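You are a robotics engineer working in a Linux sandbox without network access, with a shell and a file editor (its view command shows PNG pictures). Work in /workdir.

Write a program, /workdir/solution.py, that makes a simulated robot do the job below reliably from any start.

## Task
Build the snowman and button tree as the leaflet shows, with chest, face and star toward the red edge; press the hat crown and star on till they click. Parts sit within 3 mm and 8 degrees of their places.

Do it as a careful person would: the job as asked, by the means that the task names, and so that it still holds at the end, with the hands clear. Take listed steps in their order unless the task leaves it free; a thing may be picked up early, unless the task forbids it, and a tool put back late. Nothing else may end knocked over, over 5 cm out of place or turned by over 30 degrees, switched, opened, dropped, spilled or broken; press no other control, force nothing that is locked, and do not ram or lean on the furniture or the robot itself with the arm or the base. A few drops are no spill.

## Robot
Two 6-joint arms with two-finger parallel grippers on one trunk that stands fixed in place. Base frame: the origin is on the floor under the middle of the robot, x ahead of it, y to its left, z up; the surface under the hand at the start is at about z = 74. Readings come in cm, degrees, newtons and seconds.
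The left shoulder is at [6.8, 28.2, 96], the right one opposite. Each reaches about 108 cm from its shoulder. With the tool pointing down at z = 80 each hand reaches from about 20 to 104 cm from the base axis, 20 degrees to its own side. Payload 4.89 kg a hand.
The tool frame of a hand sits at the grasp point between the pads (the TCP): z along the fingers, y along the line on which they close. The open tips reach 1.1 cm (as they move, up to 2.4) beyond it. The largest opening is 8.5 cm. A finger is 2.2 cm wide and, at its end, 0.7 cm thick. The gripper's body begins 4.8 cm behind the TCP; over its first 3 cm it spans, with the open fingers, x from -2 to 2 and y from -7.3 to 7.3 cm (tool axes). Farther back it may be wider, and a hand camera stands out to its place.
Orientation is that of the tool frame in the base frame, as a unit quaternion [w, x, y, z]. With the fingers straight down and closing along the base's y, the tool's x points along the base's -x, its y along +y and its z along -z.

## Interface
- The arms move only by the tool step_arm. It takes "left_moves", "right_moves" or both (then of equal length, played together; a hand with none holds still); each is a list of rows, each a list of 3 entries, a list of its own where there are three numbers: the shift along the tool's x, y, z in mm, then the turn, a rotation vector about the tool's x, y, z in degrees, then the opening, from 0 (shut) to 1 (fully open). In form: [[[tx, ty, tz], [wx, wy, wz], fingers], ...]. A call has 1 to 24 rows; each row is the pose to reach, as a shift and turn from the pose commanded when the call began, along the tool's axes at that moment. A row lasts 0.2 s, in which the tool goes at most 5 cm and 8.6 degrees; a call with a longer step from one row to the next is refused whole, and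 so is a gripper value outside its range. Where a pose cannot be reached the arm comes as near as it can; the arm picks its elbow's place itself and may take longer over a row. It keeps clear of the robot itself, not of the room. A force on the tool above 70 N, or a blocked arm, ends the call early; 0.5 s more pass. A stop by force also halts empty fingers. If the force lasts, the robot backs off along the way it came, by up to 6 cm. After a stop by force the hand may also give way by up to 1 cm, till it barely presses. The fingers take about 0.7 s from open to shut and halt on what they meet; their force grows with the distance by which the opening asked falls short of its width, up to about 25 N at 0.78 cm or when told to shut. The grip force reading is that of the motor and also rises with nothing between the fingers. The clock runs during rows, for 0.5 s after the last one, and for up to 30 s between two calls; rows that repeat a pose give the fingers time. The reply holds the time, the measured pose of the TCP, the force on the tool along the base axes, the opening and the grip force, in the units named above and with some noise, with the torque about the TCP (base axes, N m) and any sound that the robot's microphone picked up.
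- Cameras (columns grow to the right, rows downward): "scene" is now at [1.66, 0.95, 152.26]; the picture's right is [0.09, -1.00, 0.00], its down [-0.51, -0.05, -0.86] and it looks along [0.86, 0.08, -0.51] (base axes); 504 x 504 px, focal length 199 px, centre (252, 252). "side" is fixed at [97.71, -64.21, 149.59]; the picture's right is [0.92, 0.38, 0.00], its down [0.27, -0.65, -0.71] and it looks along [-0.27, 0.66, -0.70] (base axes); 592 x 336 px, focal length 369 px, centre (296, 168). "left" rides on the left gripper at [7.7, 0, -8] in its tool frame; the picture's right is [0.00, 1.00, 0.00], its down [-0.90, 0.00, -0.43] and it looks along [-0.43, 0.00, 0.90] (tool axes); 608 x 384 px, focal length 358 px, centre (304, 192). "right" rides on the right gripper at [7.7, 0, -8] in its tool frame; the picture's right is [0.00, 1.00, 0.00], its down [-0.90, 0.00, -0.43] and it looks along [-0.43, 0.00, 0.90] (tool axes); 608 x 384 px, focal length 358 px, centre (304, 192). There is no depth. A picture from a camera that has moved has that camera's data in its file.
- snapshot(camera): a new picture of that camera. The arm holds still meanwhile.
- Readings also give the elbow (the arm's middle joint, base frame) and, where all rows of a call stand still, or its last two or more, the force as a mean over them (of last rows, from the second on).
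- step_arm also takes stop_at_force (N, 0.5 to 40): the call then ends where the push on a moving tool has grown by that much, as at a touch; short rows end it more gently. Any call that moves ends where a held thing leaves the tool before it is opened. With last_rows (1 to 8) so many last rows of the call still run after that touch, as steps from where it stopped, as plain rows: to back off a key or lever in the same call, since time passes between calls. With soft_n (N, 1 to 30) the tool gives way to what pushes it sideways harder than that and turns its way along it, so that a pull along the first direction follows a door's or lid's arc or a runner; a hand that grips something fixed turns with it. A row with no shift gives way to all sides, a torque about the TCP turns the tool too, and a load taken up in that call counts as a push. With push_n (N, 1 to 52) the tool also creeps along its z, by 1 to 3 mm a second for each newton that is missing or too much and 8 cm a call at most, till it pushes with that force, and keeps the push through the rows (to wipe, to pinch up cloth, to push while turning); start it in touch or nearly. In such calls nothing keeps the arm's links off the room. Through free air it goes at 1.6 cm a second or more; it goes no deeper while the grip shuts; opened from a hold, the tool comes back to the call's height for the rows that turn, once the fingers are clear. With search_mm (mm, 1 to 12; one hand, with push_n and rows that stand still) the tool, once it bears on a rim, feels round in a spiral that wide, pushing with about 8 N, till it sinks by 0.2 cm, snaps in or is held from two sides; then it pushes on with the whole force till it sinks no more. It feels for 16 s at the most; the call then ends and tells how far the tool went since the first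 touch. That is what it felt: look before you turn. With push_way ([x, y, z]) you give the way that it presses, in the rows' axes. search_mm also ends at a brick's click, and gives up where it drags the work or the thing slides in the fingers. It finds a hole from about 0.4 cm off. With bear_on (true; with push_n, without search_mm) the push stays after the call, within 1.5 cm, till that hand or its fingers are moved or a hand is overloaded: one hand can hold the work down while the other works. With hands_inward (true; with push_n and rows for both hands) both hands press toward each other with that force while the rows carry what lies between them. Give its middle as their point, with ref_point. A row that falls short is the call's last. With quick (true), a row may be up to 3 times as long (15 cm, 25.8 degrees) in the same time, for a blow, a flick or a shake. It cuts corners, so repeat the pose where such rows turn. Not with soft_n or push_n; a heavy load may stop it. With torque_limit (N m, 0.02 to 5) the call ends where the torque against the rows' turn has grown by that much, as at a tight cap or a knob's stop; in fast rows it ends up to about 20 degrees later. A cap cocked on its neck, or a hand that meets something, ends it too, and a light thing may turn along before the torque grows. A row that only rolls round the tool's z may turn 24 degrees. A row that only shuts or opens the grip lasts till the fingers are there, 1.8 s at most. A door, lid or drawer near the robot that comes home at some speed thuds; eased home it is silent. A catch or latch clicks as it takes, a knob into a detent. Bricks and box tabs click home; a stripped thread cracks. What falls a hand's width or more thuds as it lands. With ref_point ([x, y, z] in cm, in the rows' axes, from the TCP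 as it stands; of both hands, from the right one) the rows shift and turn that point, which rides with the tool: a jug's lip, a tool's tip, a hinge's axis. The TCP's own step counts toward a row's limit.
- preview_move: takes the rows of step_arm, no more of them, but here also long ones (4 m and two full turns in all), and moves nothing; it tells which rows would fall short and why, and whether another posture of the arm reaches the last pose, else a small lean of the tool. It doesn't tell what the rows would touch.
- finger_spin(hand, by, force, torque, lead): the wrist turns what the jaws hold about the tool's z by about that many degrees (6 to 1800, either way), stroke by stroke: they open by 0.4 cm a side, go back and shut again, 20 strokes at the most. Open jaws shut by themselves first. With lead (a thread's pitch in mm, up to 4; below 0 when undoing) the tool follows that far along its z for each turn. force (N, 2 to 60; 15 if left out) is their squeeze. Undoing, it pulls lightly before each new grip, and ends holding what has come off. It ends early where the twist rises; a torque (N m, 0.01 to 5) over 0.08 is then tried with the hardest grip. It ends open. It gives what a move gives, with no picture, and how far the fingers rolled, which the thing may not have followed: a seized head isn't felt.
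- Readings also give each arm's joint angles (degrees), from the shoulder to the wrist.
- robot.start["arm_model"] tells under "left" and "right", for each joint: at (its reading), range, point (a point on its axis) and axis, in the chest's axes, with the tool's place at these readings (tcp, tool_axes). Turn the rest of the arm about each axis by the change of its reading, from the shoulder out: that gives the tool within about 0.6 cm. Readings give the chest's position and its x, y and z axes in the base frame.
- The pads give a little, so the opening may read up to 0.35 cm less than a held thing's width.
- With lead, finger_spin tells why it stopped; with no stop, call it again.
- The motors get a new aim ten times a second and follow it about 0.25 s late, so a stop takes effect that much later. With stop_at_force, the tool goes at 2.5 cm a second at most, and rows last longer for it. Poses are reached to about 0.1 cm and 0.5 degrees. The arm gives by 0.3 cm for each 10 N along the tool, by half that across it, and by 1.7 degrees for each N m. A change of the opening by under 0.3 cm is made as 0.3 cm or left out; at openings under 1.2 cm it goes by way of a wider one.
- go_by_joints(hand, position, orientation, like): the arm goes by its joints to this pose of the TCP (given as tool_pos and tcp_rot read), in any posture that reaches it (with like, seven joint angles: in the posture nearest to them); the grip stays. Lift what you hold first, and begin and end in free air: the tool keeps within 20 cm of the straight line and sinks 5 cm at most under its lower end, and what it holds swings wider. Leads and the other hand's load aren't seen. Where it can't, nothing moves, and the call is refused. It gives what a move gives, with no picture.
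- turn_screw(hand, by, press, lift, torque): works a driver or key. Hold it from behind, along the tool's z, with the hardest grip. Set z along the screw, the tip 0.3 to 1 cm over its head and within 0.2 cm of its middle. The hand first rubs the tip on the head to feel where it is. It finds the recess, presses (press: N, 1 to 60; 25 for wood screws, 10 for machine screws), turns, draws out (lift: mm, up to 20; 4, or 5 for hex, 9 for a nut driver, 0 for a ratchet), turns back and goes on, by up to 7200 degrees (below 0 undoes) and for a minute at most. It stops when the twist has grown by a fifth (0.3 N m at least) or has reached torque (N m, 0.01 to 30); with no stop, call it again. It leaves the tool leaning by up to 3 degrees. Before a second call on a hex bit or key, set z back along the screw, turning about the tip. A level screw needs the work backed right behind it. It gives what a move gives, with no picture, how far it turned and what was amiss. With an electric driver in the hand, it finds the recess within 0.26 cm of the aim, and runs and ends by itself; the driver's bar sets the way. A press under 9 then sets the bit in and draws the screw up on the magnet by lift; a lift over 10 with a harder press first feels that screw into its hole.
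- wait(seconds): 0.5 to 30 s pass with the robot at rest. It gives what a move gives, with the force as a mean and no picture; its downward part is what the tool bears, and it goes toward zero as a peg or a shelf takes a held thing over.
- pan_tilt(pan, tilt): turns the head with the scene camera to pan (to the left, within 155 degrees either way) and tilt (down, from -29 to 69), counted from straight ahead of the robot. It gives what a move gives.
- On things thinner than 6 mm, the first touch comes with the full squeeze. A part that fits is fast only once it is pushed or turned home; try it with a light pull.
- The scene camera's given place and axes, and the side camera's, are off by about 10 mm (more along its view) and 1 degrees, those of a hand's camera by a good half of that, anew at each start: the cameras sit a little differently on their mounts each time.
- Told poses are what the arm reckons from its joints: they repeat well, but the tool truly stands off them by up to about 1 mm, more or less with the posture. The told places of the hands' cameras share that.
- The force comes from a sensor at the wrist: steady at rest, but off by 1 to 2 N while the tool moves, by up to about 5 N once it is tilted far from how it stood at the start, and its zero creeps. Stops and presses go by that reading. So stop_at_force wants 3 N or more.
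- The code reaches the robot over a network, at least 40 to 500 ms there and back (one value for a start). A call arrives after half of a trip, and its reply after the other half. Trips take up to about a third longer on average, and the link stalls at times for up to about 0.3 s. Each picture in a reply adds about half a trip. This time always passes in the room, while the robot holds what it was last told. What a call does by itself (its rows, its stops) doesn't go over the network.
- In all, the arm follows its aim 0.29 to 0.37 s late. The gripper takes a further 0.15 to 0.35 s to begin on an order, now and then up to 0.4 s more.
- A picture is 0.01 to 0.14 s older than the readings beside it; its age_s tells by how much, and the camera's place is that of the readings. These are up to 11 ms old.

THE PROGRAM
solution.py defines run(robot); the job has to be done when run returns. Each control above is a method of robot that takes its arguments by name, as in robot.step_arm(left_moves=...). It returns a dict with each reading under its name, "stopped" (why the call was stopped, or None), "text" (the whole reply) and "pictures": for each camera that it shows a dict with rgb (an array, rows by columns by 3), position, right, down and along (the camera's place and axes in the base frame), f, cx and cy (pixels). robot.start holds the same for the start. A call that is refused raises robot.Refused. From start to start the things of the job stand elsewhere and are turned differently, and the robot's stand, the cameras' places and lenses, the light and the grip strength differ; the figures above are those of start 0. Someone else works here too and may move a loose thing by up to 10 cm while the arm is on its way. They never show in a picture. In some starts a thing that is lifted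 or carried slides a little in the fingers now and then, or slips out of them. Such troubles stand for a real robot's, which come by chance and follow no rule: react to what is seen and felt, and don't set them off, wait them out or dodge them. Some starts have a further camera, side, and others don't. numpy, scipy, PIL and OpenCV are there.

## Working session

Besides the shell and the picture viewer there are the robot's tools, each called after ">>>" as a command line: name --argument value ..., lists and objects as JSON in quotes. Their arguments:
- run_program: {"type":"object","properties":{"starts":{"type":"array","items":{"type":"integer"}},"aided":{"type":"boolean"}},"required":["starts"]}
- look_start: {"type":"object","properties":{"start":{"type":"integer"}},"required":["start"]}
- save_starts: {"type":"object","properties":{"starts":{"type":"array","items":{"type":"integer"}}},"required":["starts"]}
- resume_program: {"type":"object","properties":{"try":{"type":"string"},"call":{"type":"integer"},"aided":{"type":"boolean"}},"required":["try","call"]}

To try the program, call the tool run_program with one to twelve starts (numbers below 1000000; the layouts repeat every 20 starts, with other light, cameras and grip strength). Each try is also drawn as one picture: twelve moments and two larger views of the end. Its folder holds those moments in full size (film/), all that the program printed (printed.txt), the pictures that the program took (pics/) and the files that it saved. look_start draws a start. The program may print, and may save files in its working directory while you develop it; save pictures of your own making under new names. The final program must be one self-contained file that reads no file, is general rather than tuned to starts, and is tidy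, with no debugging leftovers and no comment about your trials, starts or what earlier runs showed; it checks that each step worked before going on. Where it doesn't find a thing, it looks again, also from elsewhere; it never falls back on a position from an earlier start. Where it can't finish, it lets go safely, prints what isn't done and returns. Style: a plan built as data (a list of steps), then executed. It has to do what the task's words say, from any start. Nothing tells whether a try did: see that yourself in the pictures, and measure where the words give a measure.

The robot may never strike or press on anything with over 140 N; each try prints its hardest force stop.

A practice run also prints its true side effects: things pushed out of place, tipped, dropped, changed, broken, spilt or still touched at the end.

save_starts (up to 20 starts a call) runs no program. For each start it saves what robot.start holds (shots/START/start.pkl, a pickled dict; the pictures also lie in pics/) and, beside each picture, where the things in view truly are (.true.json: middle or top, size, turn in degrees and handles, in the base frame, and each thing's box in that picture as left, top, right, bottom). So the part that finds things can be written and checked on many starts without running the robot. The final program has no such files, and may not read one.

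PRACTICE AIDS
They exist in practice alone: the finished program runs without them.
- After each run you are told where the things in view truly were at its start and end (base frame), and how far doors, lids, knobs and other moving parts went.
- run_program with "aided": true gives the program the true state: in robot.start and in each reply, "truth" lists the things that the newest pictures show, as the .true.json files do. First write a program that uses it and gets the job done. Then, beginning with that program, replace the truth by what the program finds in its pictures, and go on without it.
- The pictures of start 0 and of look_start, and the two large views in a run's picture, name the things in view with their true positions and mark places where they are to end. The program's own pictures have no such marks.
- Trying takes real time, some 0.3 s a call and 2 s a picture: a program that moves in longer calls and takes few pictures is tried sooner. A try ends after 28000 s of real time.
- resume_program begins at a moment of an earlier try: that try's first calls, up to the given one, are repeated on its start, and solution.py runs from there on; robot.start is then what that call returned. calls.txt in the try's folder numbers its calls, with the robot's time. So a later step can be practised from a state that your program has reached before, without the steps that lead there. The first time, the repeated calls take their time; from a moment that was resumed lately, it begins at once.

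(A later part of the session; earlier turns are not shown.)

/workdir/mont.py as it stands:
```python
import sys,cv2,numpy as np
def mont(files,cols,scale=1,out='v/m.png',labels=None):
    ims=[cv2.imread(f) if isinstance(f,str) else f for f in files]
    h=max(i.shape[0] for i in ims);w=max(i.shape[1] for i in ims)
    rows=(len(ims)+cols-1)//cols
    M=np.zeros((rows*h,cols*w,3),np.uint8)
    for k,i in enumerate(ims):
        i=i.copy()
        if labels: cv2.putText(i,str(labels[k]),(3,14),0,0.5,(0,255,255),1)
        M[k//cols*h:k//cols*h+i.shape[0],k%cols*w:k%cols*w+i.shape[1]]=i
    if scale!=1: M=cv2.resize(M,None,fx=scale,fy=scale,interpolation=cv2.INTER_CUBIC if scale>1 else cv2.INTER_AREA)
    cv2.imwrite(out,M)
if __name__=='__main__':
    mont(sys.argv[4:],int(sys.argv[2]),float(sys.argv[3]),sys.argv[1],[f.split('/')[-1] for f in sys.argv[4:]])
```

View /workdir/v/a.png

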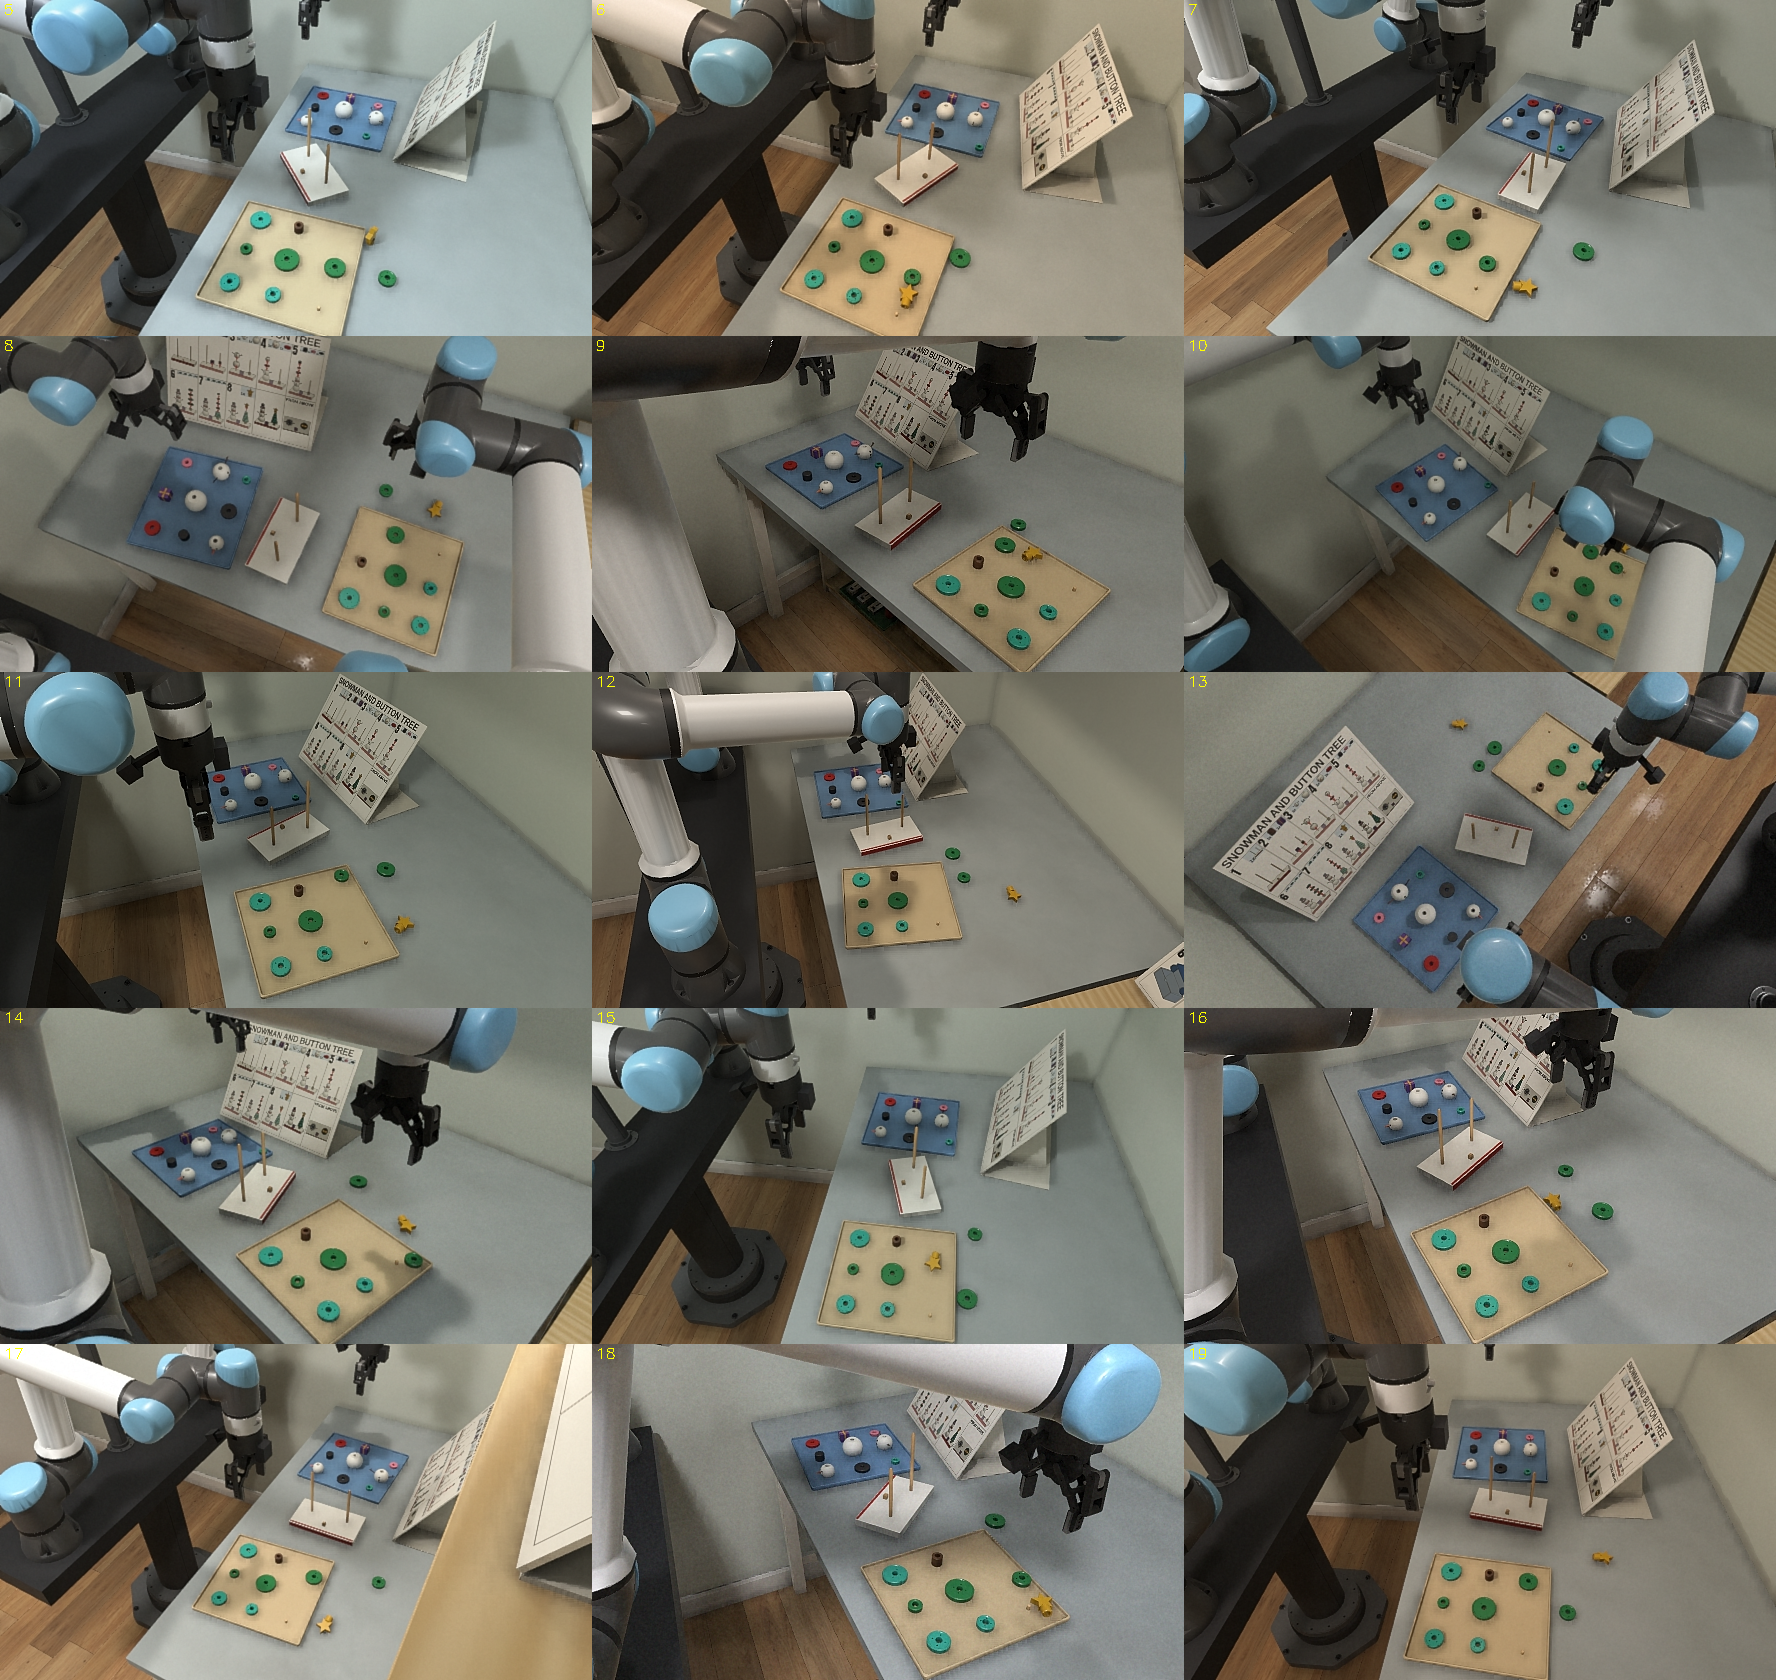

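```bash
cd /workdir; cat > lib0.py <<'E'
import numpy as np, cv2, pickle
from scipy.spatial.transform import Rotation as Rot
def qR(q): return Rot.from_quat([q[1],q[2],q[3],q[0]]).as_matrix()
def Rq(R):
    x,y,z,w=Rot.from_matrix(R).as_quat(); return [float(w),float(x),float(y),float(z)]
def Rz(a): return Rot.from_euler('z',a,degrees=True).as_matrix()
def Ry(a): return Rot.from_euler('y',a,degrees=True).as_matrix()
def Rx(a): return Rot.from_euler('x',a,degrees=True).as_matrix()
DOWN=np.diag([-1.,1,-1])
class Arm:
    def __init__(s,robot,side):
        s.r=robot;s.side=side;s.sync(robot.start);s.g=1.0
    def sync(s,rep):
        s.p=np.array(rep[s.side+'_tool_pos']);s.R=qR(rep[s.side+'_tcp_rot'])
    def go(s,p=None,R=None,g=None,step=4.0,hold=0,**kw):
        p=s.p if p is None else np.array(p,float);R=s.R if R is None else R
        if g is not None: s.g=g
        p0,R0=s.p,s.R
        rv=Rot.from_matrix(R0.T@R).as_rotvec()
        n=max(1,int(np.ceil(max(np.linalg.norm(p-p0)/step,np.degrees(np.linalg.norm(rv))/8))))
        poses=[(p0+(p-p0)*k/n,R0@Rot.from_rotvec(rv*k/n).as_matrix()) for k in range(1,n+1)]
        poses+=[poses[-1]]*hold
        while poses:
            ch,poses=poses[:24],poses[24:]
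            rows=[[list(map(float,10*s.R.T@(a-s.p))),list(map(float,np.degrees(Rot.from_matrix(s.R.T@b).as_rotvec()))),s.g] for a,b in ch]
            rep=s.r.step_arm(**{s.side+'_moves':rows},**kw)
            s.p,s.R=ch[-1]
            if rep['stopped']:
                print('STOP',rep['stopped']); s.sync(rep); break
        s.rep=rep
        return rep
    def look(s,target,dist,R):
        along=R@np.array([-0.4315,0,0.9021])
        cam=np.array(target)-dist*along
        return s.go(cam-R@np.array([7.7,0,-8]),R)
    def snap(s):
        return s.r.snapshot(camera=s.side)
E
cat > ex.py <<'E'
def run(robot):
    L=Arm(robot,'left');Rr=Arm(robot,'right')
    rep=L.go([69,30,112]);print(rep['text']);print(rep.keys(),rep['pictures'].keys())
    rep=L.look([100,30,88],32,Ry(-65)@DOWN);print(rep['text'])
    print(L.snap()['text'])
    for y in (40,30,20):
        for z in (93,81):
            L.look([100,y,z],20,Ry(-60)@DOWN); L.snap()
    L.go([69,30,108],DOWN)
    Rr.look([96,-13,75],15,DOWN);Rr.snap()
    Rr.look([96,-13,75],15,Rz(90)@DOWN);Rr.snap()
    Rr.go([70,-25,105],DOWN)
E
cat lib0.py ex.py > solution.py
```

```text
(no output)
```

>>> run_program --starts '[0]' --aided true

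```text
start 0: the program ran to its end; ended at 26 s after 21 calls; force stops 0; side effects: none; picture: runs/002_start0/film.png
truly, at the start (base frame, cm): snow board middle [82.3, -0.4, 82.6], turned -176.0 degrees; large snowball middle [74.5, 29.8, 76.7], turned -90.0 degrees; snowman chest middle [83.7, 29.8, 76.3], turned -90.0 degrees; scarf ring middle [65.3, 38.3, 75.0], turned -90.0 degrees; snowman head middle [64.6, 21.3, 76.0], turned -90.0 degrees; hat brim middle [74.5, 21.3, 74.9], turned -90.0 degrees; hat band middle [85.3, 37.7, 74.9], turned -47.0 degrees; tree trunk middle [74.5, -15.7, 75.6], turned -90.0 degrees; widest green tree button middle [74.5, -24.2, 75.0], turned -90.0 degrees; widest teal tree button middle [65.3, -15.7, 75.0], turned -90.0 degrees; large green tree button middle [84.2, -28.1, 75.0], turned -119.0 degrees; large teal tree button middle [65.3, -32.7, 75.0], turned -90.0 degrees; medium green tree button middle [90.9, -18.1, 74.5], turned -116.0 degrees; medium teal tree button middle [74.5, -32.7, 75.0], turned -90.0 degrees; small green tree button middle [65.3, -24.2, 75.0], turned -90.0 degrees; small teal tree button middle [85.9, 18.5, 75.0], turned 20.0 degrees
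truly, at the end (base frame, cm): snow board middle [82.3, -0.4, 82.6], turned -176.0 degrees; large snowball middle [74.5, 29.8, 76.7], turned -90.0 degrees; snowman chest middle [83.7, 29.8, 76.3], turned -90.0 degrees; scarf ring middle [65.3, 38.3, 75.0], turned -90.0 degrees; snowman head middle [64.6, 21.3, 76.0], turned -90.0 degrees; hat brim middle [74.5, 21.3, 74.9], turned -90.0 degrees; hat band middle [85.3, 37.7, 74.9], turned -47.0 degrees; tree trunk middle [74.5, -15.7, 75.6], turned -90.0 degrees; widest green tree button middle [74.5, -24.2, 75.0], turned -90.0 degrees; widest teal tree button middle [65.3, -15.7, 75.0], turned -90.0 degrees; large green tree button middle [84.2, -28.1, 75.0], turned -119.0 degrees; large teal tree button middle [65.3, -32.7, 75.0], turned -90.0 degrees; medium green tree button middle [90.9, -18.1, 74.5], turned -116.0 degrees; medium teal tree button middle [74.5, -32.7, 75.0], turned -90.0 degrees; small green tree button middle [65.3, -24.2, 75.0], turned -90.0 degrees; small teal tree button middle [85.9, 18.5, 75.0], turned 20.0 degrees
t: 1.4
left_tool_pos: [68.99, 29.97, 111.95]
left_tcp_rot: [0.0, 0.0, 1.0, 0.0]
left_wrist_force: [-0.7, -1.3, -0.5]
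left_torque: [0.19, -0.09, 0.01]
left_finger_gap: 8.52
left_gripper_force: 0.1
left_joint angles: [-1.2, 18.5, 0.0, 71.7, 90.2, 90.0, -1.2]
left_elbow: [19.5, 41.59, 136.29]
right_tool_pos: [65.22, -27.28, 106.11]
right_tcp_rot: [0.001, 0.0, 1.0, -0.002]
right_wrist_force: [0.0, -0.3, 0.0]
right_torque: [0.04, 0.01, -0.01]
right_finger_gap: 8.52
right_gripper_force: 0.1
right_joint angles: [1.3, 14.9, 0.0, 85.1, 100.0, 90.2, 1.3]
right_elbow: [16.91, -41.0, 137.11]
left joints allow a turn about the tool's z of: [170.0, -170.0]
chest position: [-0.0, -0.01, 96.0]
chest axes: [[1.0, 0.0, 0.0], [0.0, 1.0, 0.0], [0.0, 0.0, 1.0]]
head pan, tilt: [5.3, 30.8]
dict_keys(['stopped', 'text', 't', 'left_tool_pos', 'left_tcp_rot', 'left_wrist_force', 'left_torque', 'left_finger_gap', 'left_gripper_force', 'left_joint angles', 'left_elbow', 'right_tool_pos', 'right_tcp_rot', 'right_wrist_force', 'right_torque', 'right_finger_gap', 'right_gripper_force', 'right_joint angles', 'right_elbow', "left joints allow a turn about the tool's z of", 'chest position', 'chest axes', 'head pan, tilt', 'truth', 'pictures']) dict_keys([])
t: 4.0
left_tool_pos: [78.48, 30.05, 91.3]
left_tcp_rot: [0.537, -0.001, 0.844, 0.001]
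left_wrist_force: [1.3, -0.3, -0.6]
left_torque: [-0.1, -0.05, 0.06]
left_finger_gap: 8.52
left_gripper_force: 0.1
left_joint angles: [-1.6, 42.0, 0.0, 111.5, 218.3, 88.7, -0.6]
left_elbow: [34.39, 42.08, 127.59]
right_tool_pos: [65.24, -27.29, 106.11]
right_tcp_rot: [0.001, 0.0, 1.0, -0.002]
right_wrist_force: [0.3, 0.2, 0.2]
right_torque: [-0.04, 0.02, -0.01]
right_finger_gap: 8.52
right_gripper_force: 0.0
right_joint angles: [1.3, 14.9, 0.0, 85.1, 100.0, 90.2, 1.3]
right_elbow: [16.91, -41.0, 137.11]
left joints allow a turn about the tool's z of: [170.0, -170.0]
chest position: [0.01, -0.01, 96.0]
chest axes: [[1.0, 0.0, -0.0002], [0.0, 1.0, 0.0], [0.0002, 0.0, 1.0]]
head pan, tilt: [5.3, 30.8]
taken
```

```bash
cd /workdir; ls -R runs/002_start0; cat runs/002_start0/calls.txt; python3 mont.py v/a.png 3 1 runs/002_start0/pics/0*[1-9]_*.png
```

```text
runs/002_start0:
calls.txt
film
film.png
pics
printed.txt
solution.py

runs/002_start0/film:
00_0s.png
01_0s.png
02_6s.png
03_6s.png
04_12s.png
05_12s.png
06_19s.png
07_19s.png
08_26s.png
09_26s.png
10_26s.png
11_26s.png

runs/002_start0/pics:
000_left.json
000_left.png
000_right.json
000_right.png
000_scene.json
000_scene.png
000_side.json
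000_side.png
003_left.json
003_left.png
006_left.json
006_left.png
008_left.json
008_left.png
010_left.json
010_left.png
012_left.json
012_left.png
015_left.json
015_left.png
017_left.json
017_left.png
021_right.json
021_right.png
023_right.json
023_right.png
1 1.4 s step_arm
2 4.0 s step_arm
3 4.0 s snapshot
4 5.9 s step_arm
5 5.9 s snapshot
6 7.4 s step_arm
7 7.4 s snapshot
8 9.2 s step_arm
9 9.3 s snapshot
10 10.7 s step_arm
11 10.8 s snapshot
12 12.4 s step_arm
13 12.5 s snapshot
14 13.9 s step_arm
15 14.0 s snapshot
16 16.6 s step_arm
17 19.4 s step_arm
18 19.5 s snapshot
19 22.8 s step_arm
20 22.8 s snapshot
21 26.1 s step_arm
```

View /workdir/runs/002_start0/film.png

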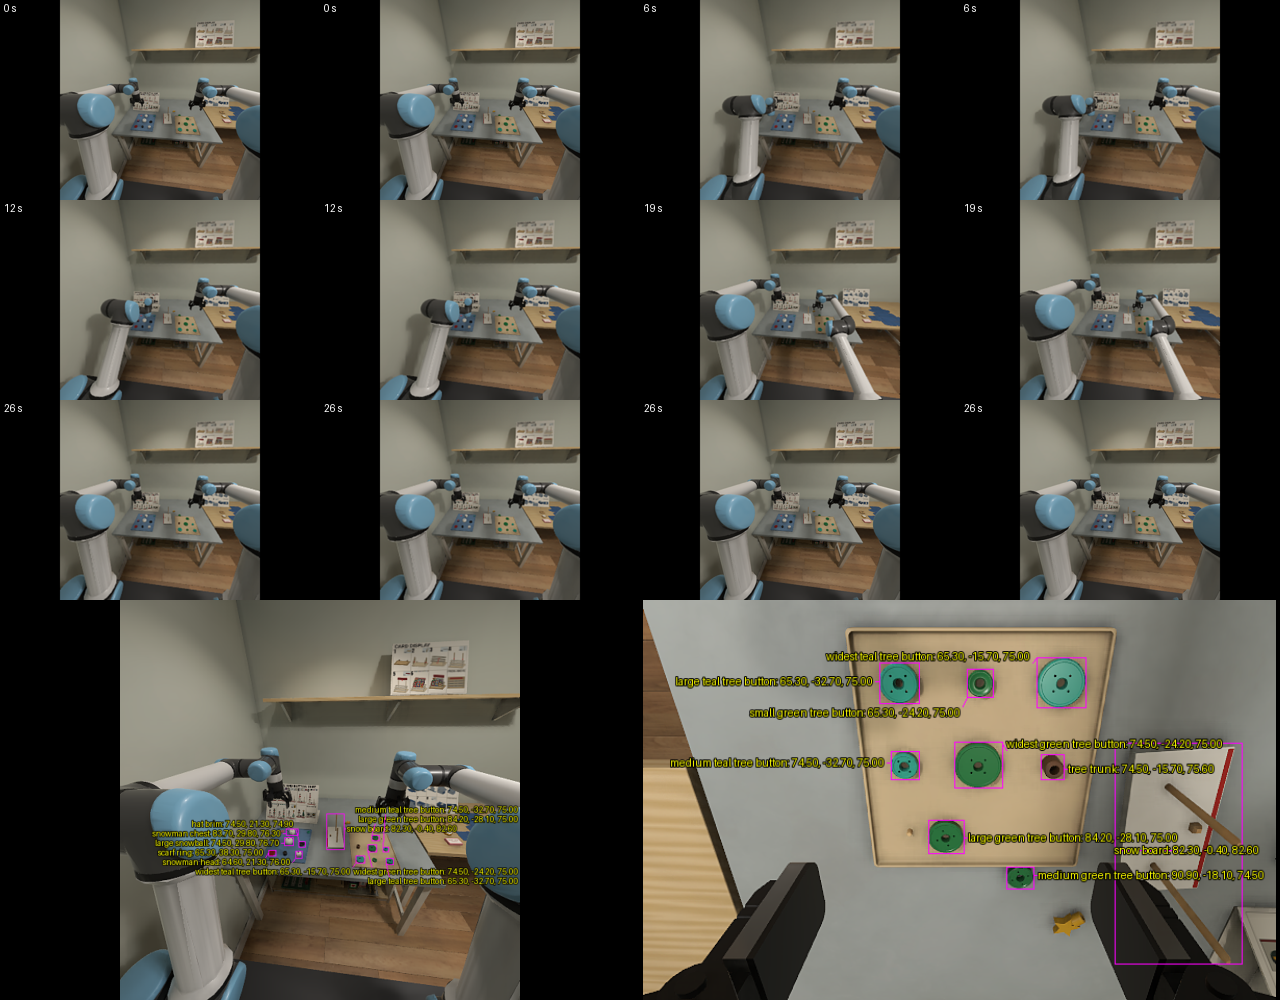

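```bash
cd /workdir; python3 -c "
from mont import *
d='runs/002_start0/pics/'
mont([cv2.imread(d+f'{n:03d}_left.png')[::-1,::-1] for n in (3,6,10,15,8,12,17)]+[d+'021_right.png',d+'023_right.png'],3,1,'v/a.png')
"
```

```text
(no output)
```

View /workdir/v/a.png

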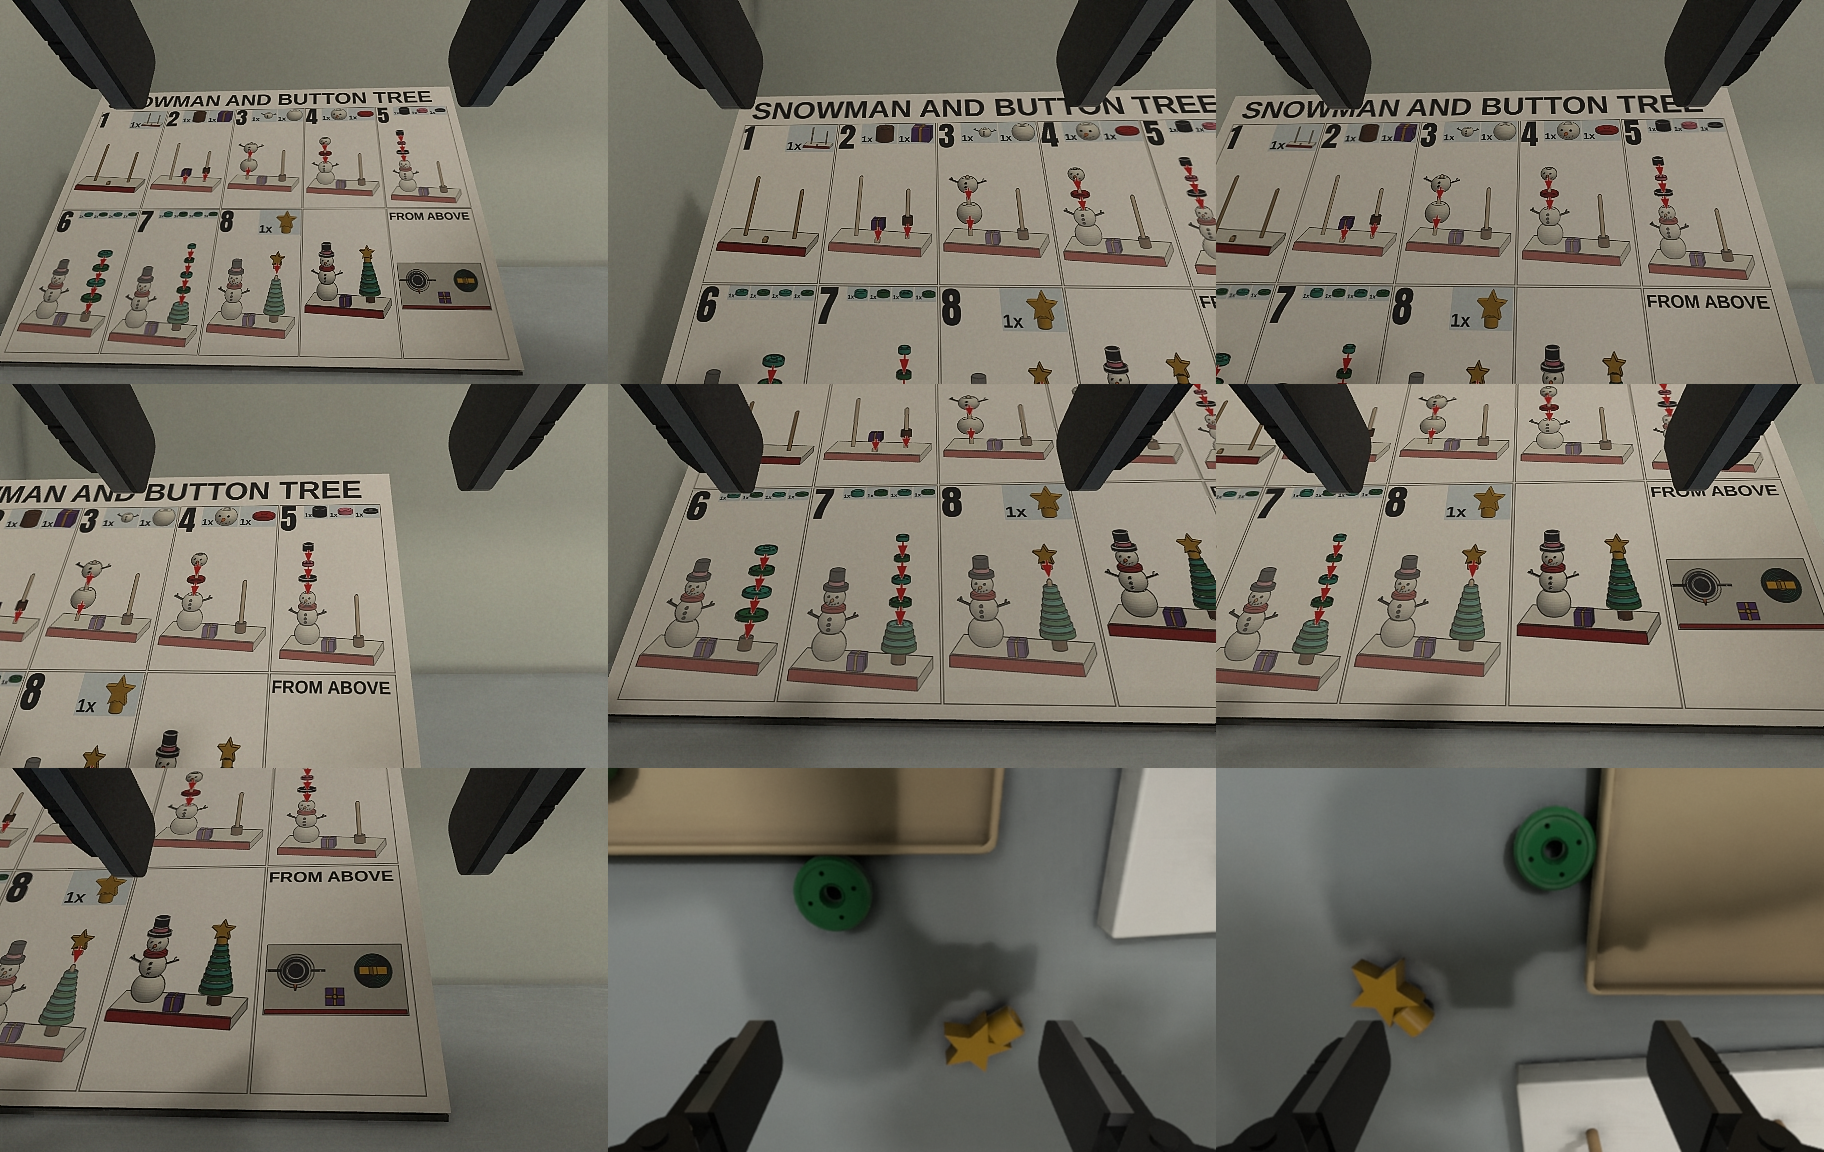

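```bash
cd /workdir; python3 -c "
from mont import *
d='runs/002_start0/pics/'
f=lambda n,x,y,w=300,h=220: cv2.resize(cv2.imread(d+f'{n:03d}_left.png')[::-1,::-1][y:y+h,x:x+w],None,fx=3,fy=3,interpolation=cv2.INTER_CUBIC)
mont([f(6,100,90),f(10,290,90),f(8,20,90),f(12,290,90)],2,1,'v/a.png')
"
```

```text
(no output)
```

View /workdir/v/a.png

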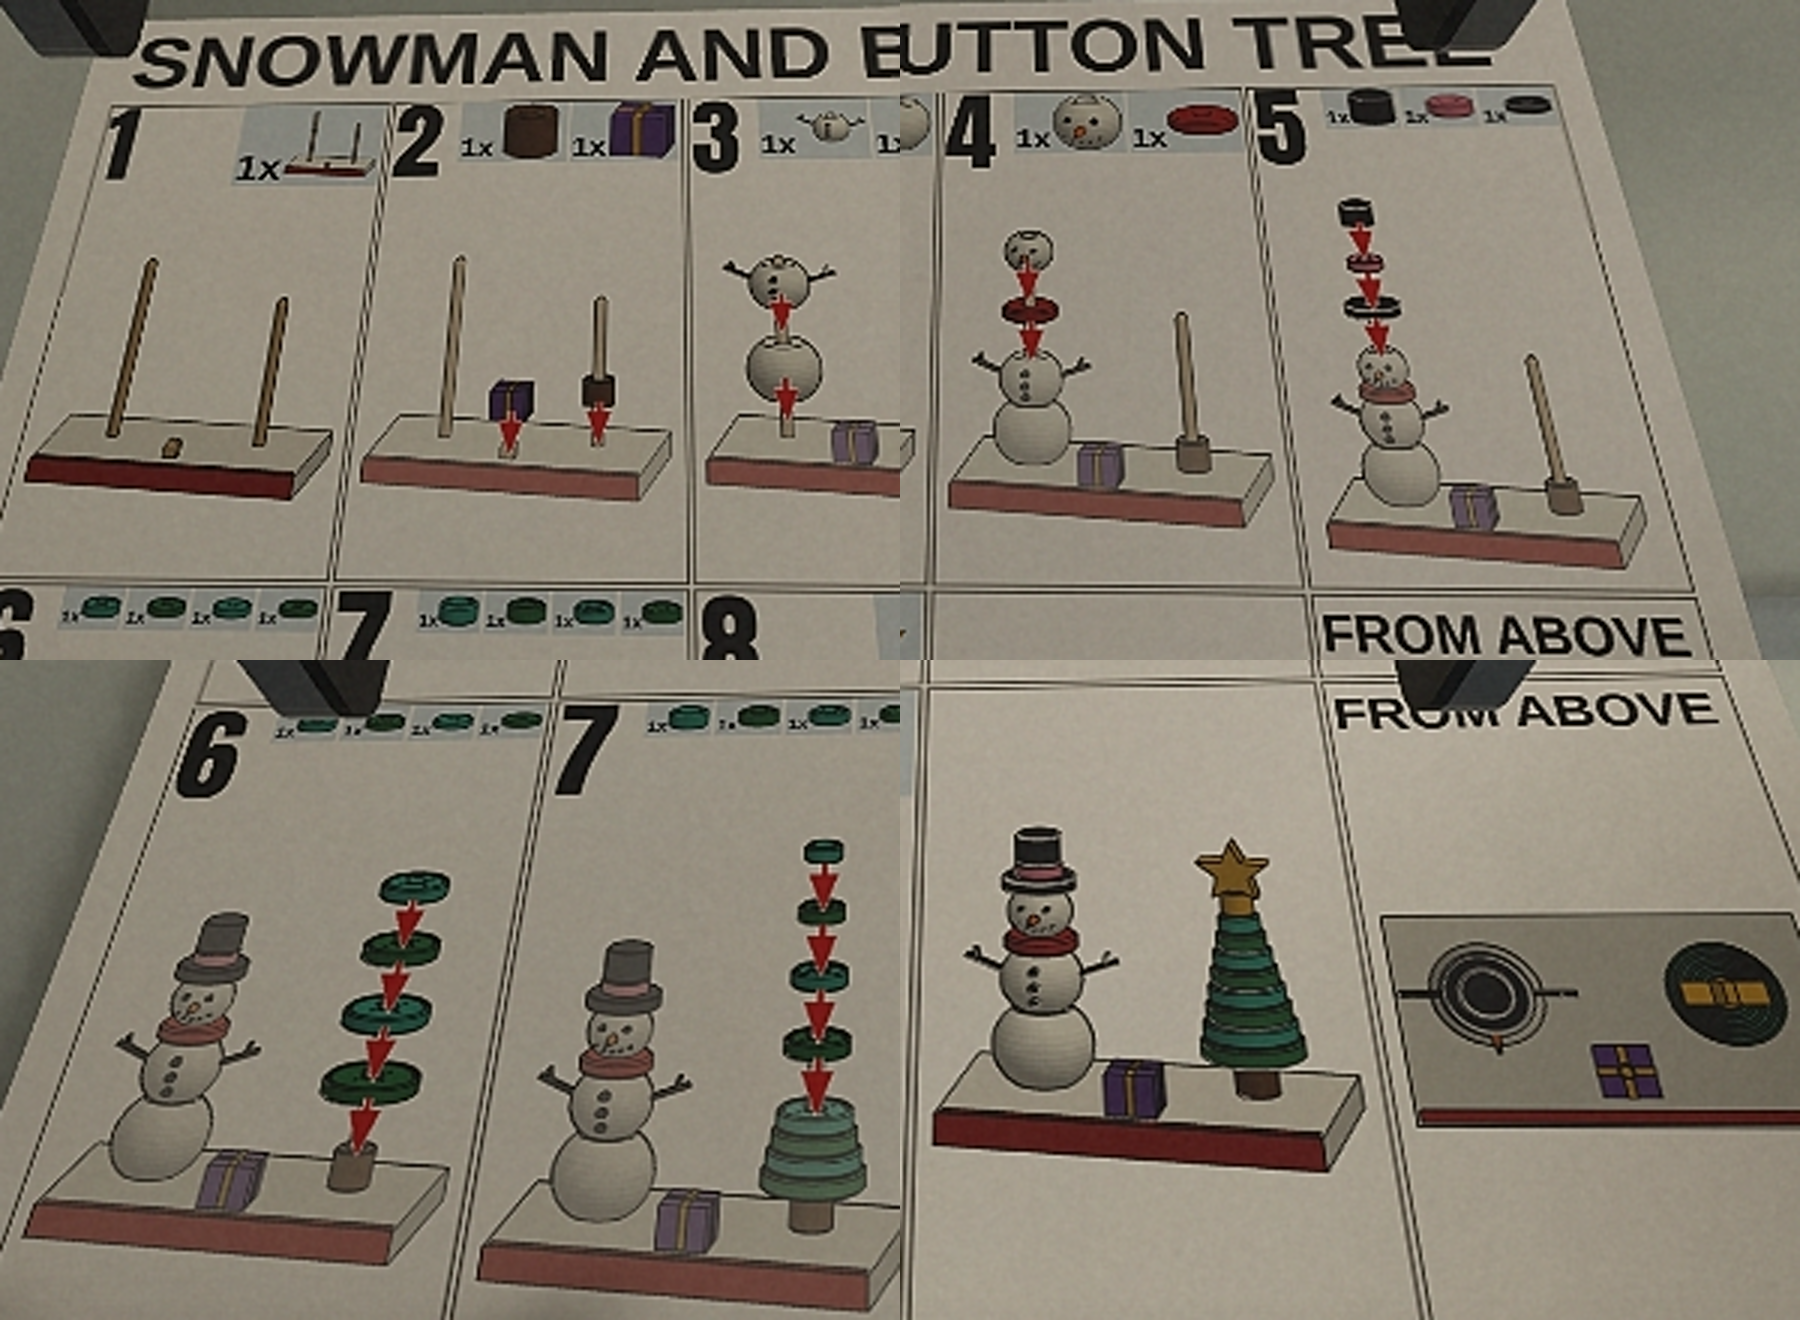

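```bash
cd /workdir; cat > ex.py <<'E'
def run(robot):
    L=Arm(robot,'left');Rr=Arm(robot,'right')
    log=[]
    def S(a,tag):
        r=a.snap(); log.append((tag,a.side,r))
    for yaw in (0,90,-90,150,-150):
        L.look([72,28,75],30,Rz(yaw)@Ry(15)@DOWN); S(L,'cal')
    L.go([70,30,108],DOWN)
    for yaw,t in ((0,-55),(-60,-55),(60,-55)):
        L.look([72,28,75],30,Rz(yaw)@Ry(t)@DOWN); S(L,'cal')
    L.go([70,30,108],DOWN)
    # gripper from the side
    Rr.go([65,-10,115],DOWN)
    L.look([63,-10,123],32,Rz(-90)@Ry(-90-25.5)@DOWN); S(L,'grip')
    Rr.go(g=0,hold=5); S(L,'grip'); S(Rr,'shut')
    Rr.go(R=Rz(90)@DOWN);S(L,'grip')
    Rr.go(g=0.5,hold=5); S(L,'grip');S(Rr,'half')
    Rr.go(g=1,hold=5); S(L,'grip');S(Rr,'open')
    Rr.go([60,-35,110],DOWN)
    # rods
    L.look([82,0,87],24,Rz(-80)@Ry(-90)@DOWN); S(L,'rod')
    L.look([77,-1,89],15,Rz(-80)@Ry(-90)@DOWN); S(L,'rod')
    L.go([75,15,105]);
    L.look([82,0,80],24,Rz(-90)@Ry(-45)@DOWN); S(L,'rod')
    L.look([82,0,80],28,Rz(-90)@Ry(0)@DOWN); S(L,'rod')
    L.look([82,0,80],28,Rz(0)@Ry(-25)@DOWN); S(L,'rod')
    L.go([60,25,105],DOWN)
    L.look([66,28,76],18,Ry(-75)@DOWN); S(L,'side')
    L.go([60,25,105],DOWN)
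    for p in ([65,25],[65,35],[75,25],[75,35],[84,25],[84,34]):
        L.look(p+[76],16,Ry(-25)@DOWN); S(L,'top')
    L.go([70,30,108],DOWN)
    pickle.dump(log,open('log2.pkl','wb'))
E
cat lib0.py ex.py > solution.py
```

```text
(no output)
```

>>> run_program --starts '[0]'

```text
start 0: the program ran to its end; ended at 89 s after 61 calls; force stops 0; side effects: none; picture: runs/003_start0/film.png
truly, at the start (base frame, cm): snow board middle [82.3, -0.4, 82.6], turned -176.0 degrees; large snowball middle [74.5, 29.8, 76.7], turned -90.0 degrees; snowman chest middle [83.7, 29.8, 76.3], turned -90.0 degrees; scarf ring middle [65.3, 38.3, 75.0], turned -90.0 degrees; snowman head middle [64.6, 21.3, 76.0], turned -90.0 degrees; hat brim middle [74.5, 21.3, 74.9], turned -90.0 degrees; hat band middle [85.3, 37.7, 74.9], turned -47.0 degrees; tree trunk middle [74.5, -15.7, 75.6], turned -90.0 degrees; widest green tree button middle [74.5, -24.2, 75.0], turned -90.0 degrees; widest teal tree button middle [65.3, -15.7, 75.0], turned -90.0 degrees; large green tree button middle [84.2, -28.1, 75.0], turned -119.0 degrees; large teal tree button middle [65.3, -32.7, 75.0], turned -90.0 degrees; medium green tree button middle [90.9, -18.1, 74.5], turned -116.0 degrees; medium teal tree button middle [74.5, -32.7, 75.0], turned -90.0 degrees; small green tree button middle [65.3, -24.2, 75.0], turned -90.0 degrees; small teal tree button middle [85.9, 18.5, 75.0], turned 20.0 degrees
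truly, at the end (base frame, cm): snow board middle [82.8, -0.6, 82.6], turned -174.0 degrees; large snowball middle [76.3, 30.4, 76.7], turned -91.0 degrees; snowman chest middle [85.3, 30.3, 76.3], turned -90.0 degrees; scarf ring middle [66.9, 38.8, 75.0], turned -90.0 degrees; snowman head middle [66.2, 21.8, 76.0], turned -90.0 degrees; hat brim middle [76.1, 21.8, 74.9], turned -90.0 degrees; hat band middle [86.9, 38.2, 74.9], turned -47.0 degrees; tree trunk middle [74.5, -15.7, 75.6], turned -90.0 degrees; widest green tree button middle [74.5, -24.2, 75.0], turned -90.0 degrees; widest teal tree button middle [65.3, -15.7, 75.0], turned -90.0 degrees; large green tree button middle [84.2, -28.1, 75.0], turned -119.0 degrees; large teal tree button middle [65.3, -32.7, 75.0], turned -90.0 degrees; medium green tree button middle [90.9, -18.1, 74.5], turned -116.0 degrees; medium teal tree button middle [74.5, -32.7, 75.0], turned -90.0 degrees; small green tree button middle [65.3, -24.2, 75.0], turned -90.0 degrees; small teal tree button middle [87.4, 18.9, 75.0], turned 20.0 degrees
STOP stopped in row 6 (left hand): the arm was blocked (forearm on something outside); the commanded pose is now the measured one
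STOP stopped in row 4 (left hand): the arm was blocked (forearm on something outside); the commanded pose is now the measured one
```

```bash
cd /workdir; ls runs/003_start0; python3 -c "
from mont import *
import pickle
log=pickle.load(open('runs/003_start0/log2.pkl','rb'))
for i,(t,s,r) in enumerate(log): print(i,t,s,r.get(s+'_tool_pos'),r.get(s+'_joint angles'),list(r['pictures']))
print(log[0][2].keys())
mont([r['pictures'][s]['rgb'][...,::-1] for t,s,r in log[8:23]],3,1,'v/a.png',list(range(8,23)))
"
```

```text
calls.txt
film
film.png
log2.pkl
pics
printed.txt
solution.py
0 cal left None None ['left']
1 cal left None None ['left']
2 cal left None None ['left']
3 cal left None None ['left']
4 cal left None None ['left']
5 cal left None None ['left']
6 cal left None None ['left']
7 cal left None None ['left']
8 grip left None None ['left']
9 grip left None None ['left']
10 shut right None None ['right']
11 grip left None None ['left']
12 grip left None None ['left']
13 half right None None ['right']
14 grip left None None ['left']
15 open right None None ['right']
16 rod left None None ['left']
17 rod left None None ['left']
18 rod left None None ['left']
19 rod left None None ['left']
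20 rod left None None ['left']
21 side left None None ['left']
22 top left None None ['left']
23 top left None None ['left']
24 top left None None ['left']
25 top left None None ['left']
26 top left None None ['left']
27 top left None None ['left']
dict_keys(['stopped', 'text', 'taken', 'pictures'])
```

View /workdir/v/a.png

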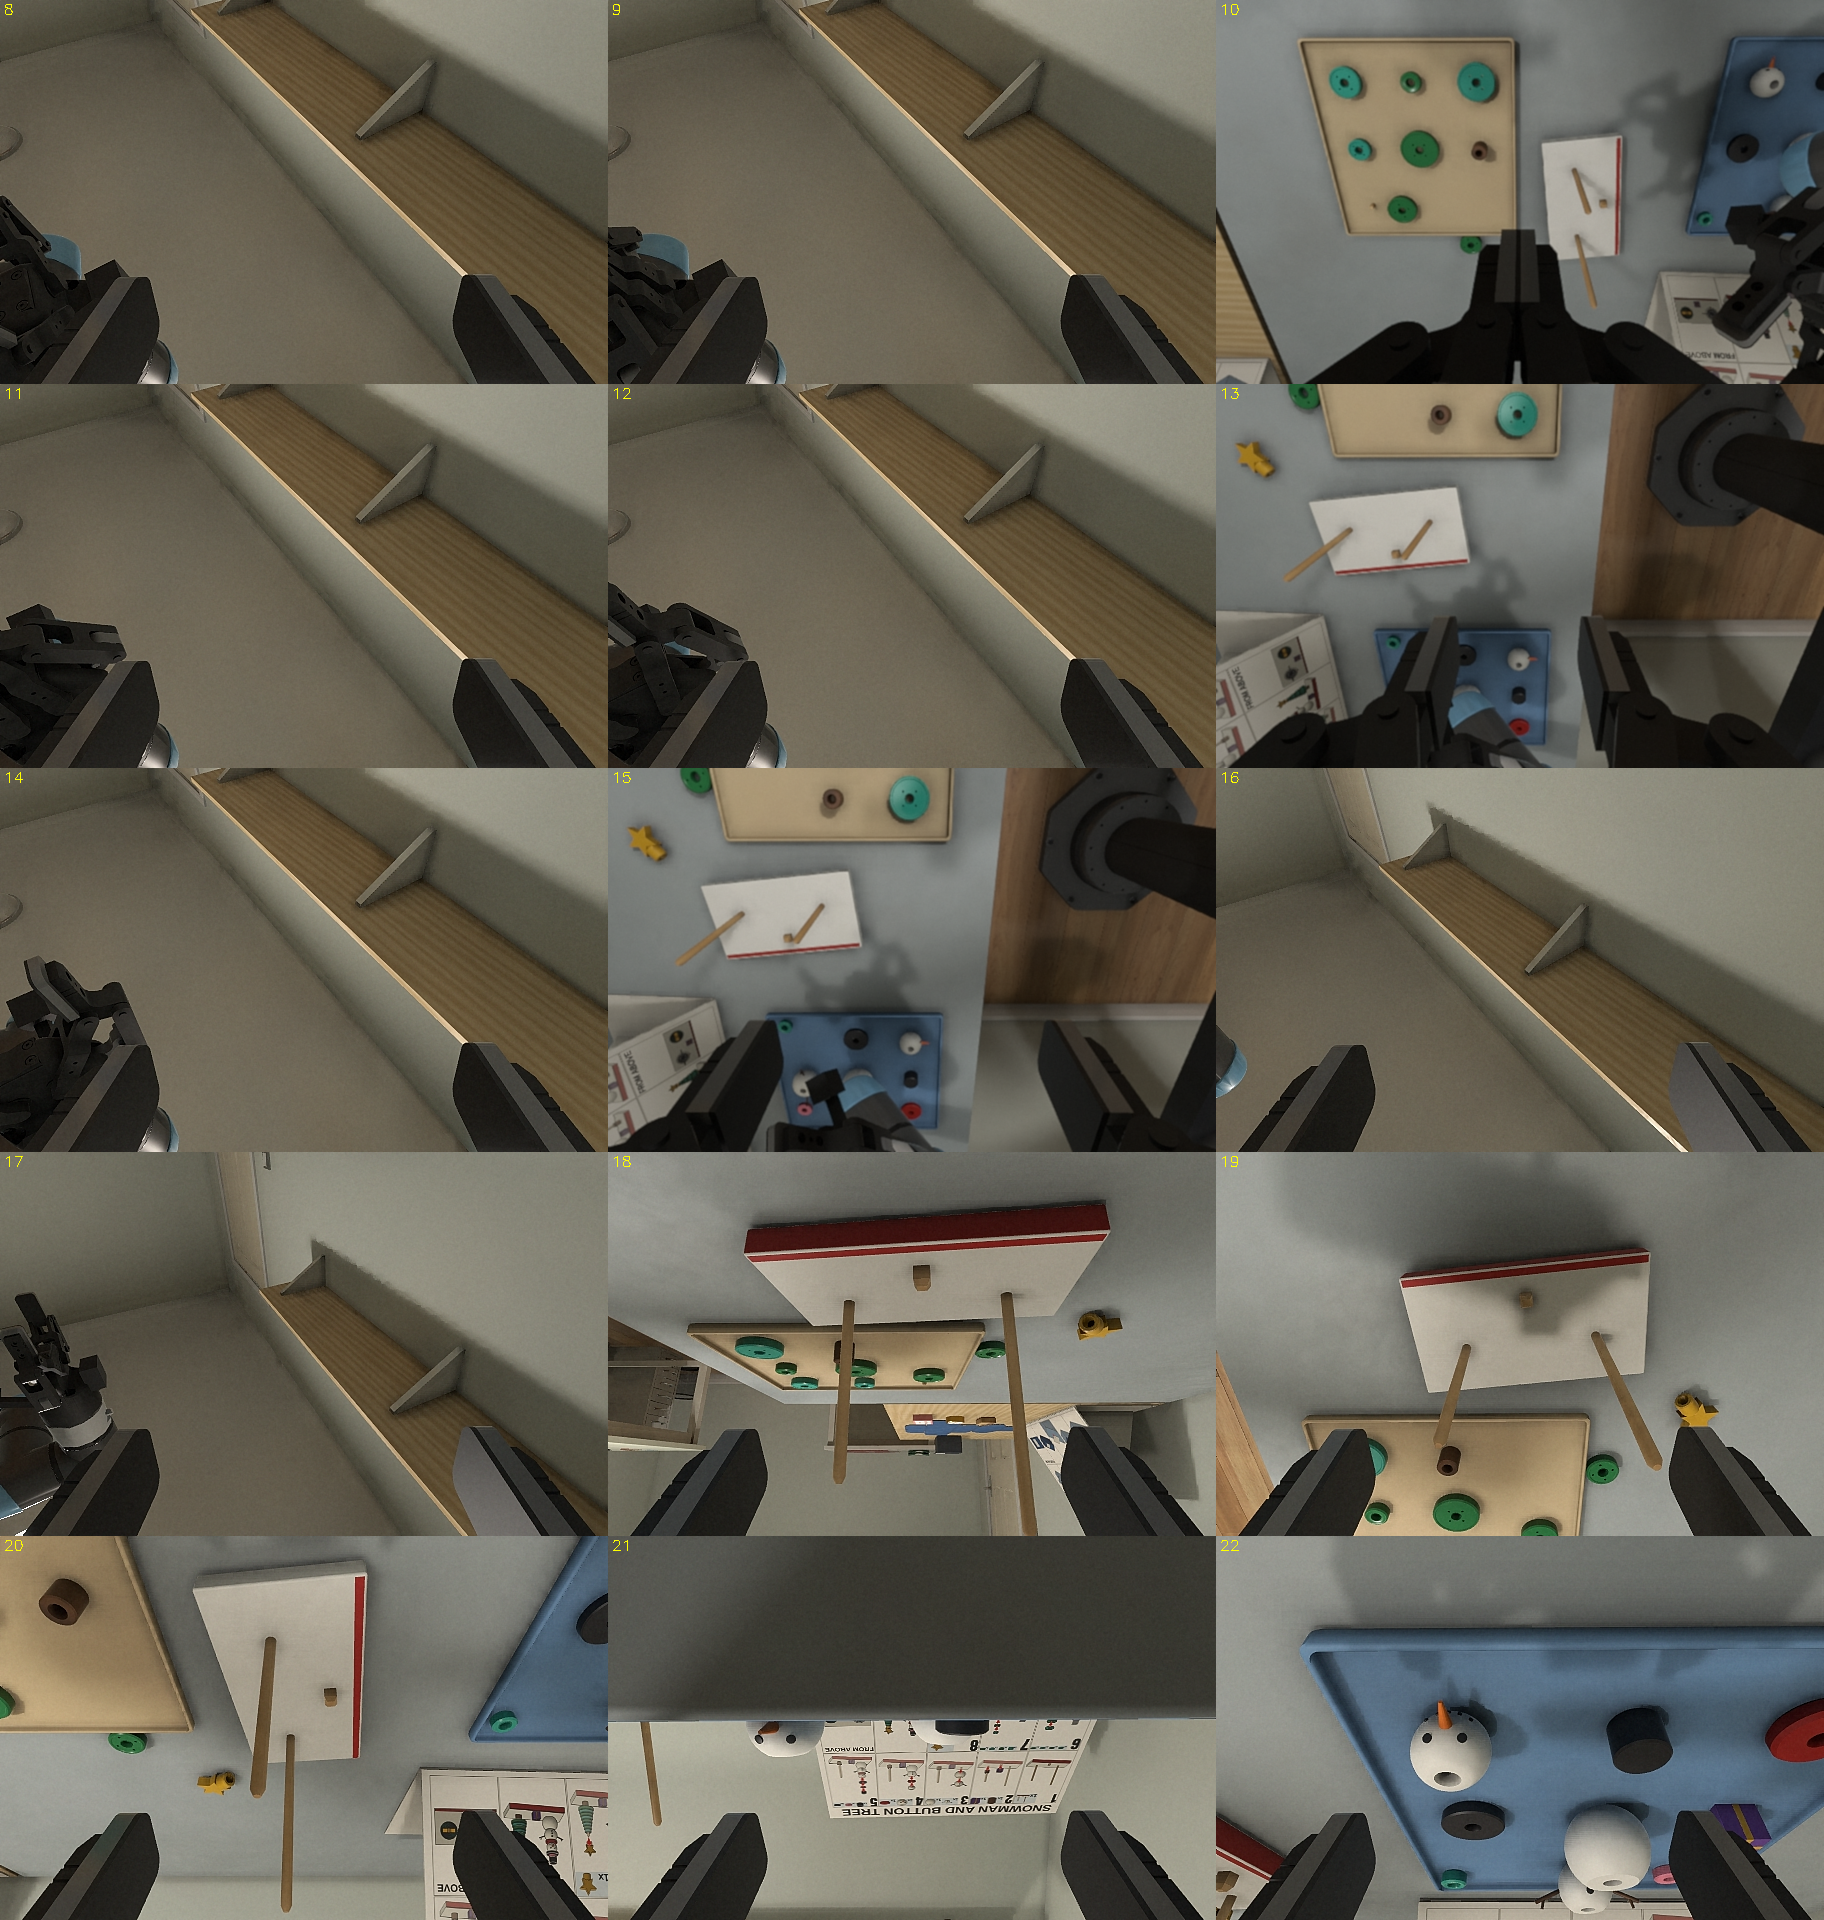

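```bash
cd /workdir; python3 -c "
from mont import *
import pickle
log=pickle.load(open('runs/003_start0/log2.pkl','rb'))
I=[0,1,2,3,4,5,6,7,23,24,26,27]
mont([log[i][2]['pictures']['left']['rgb'][...,::-1] for i in I],3,1,'v/a.png',I)
"
```

```text
(no output)
```

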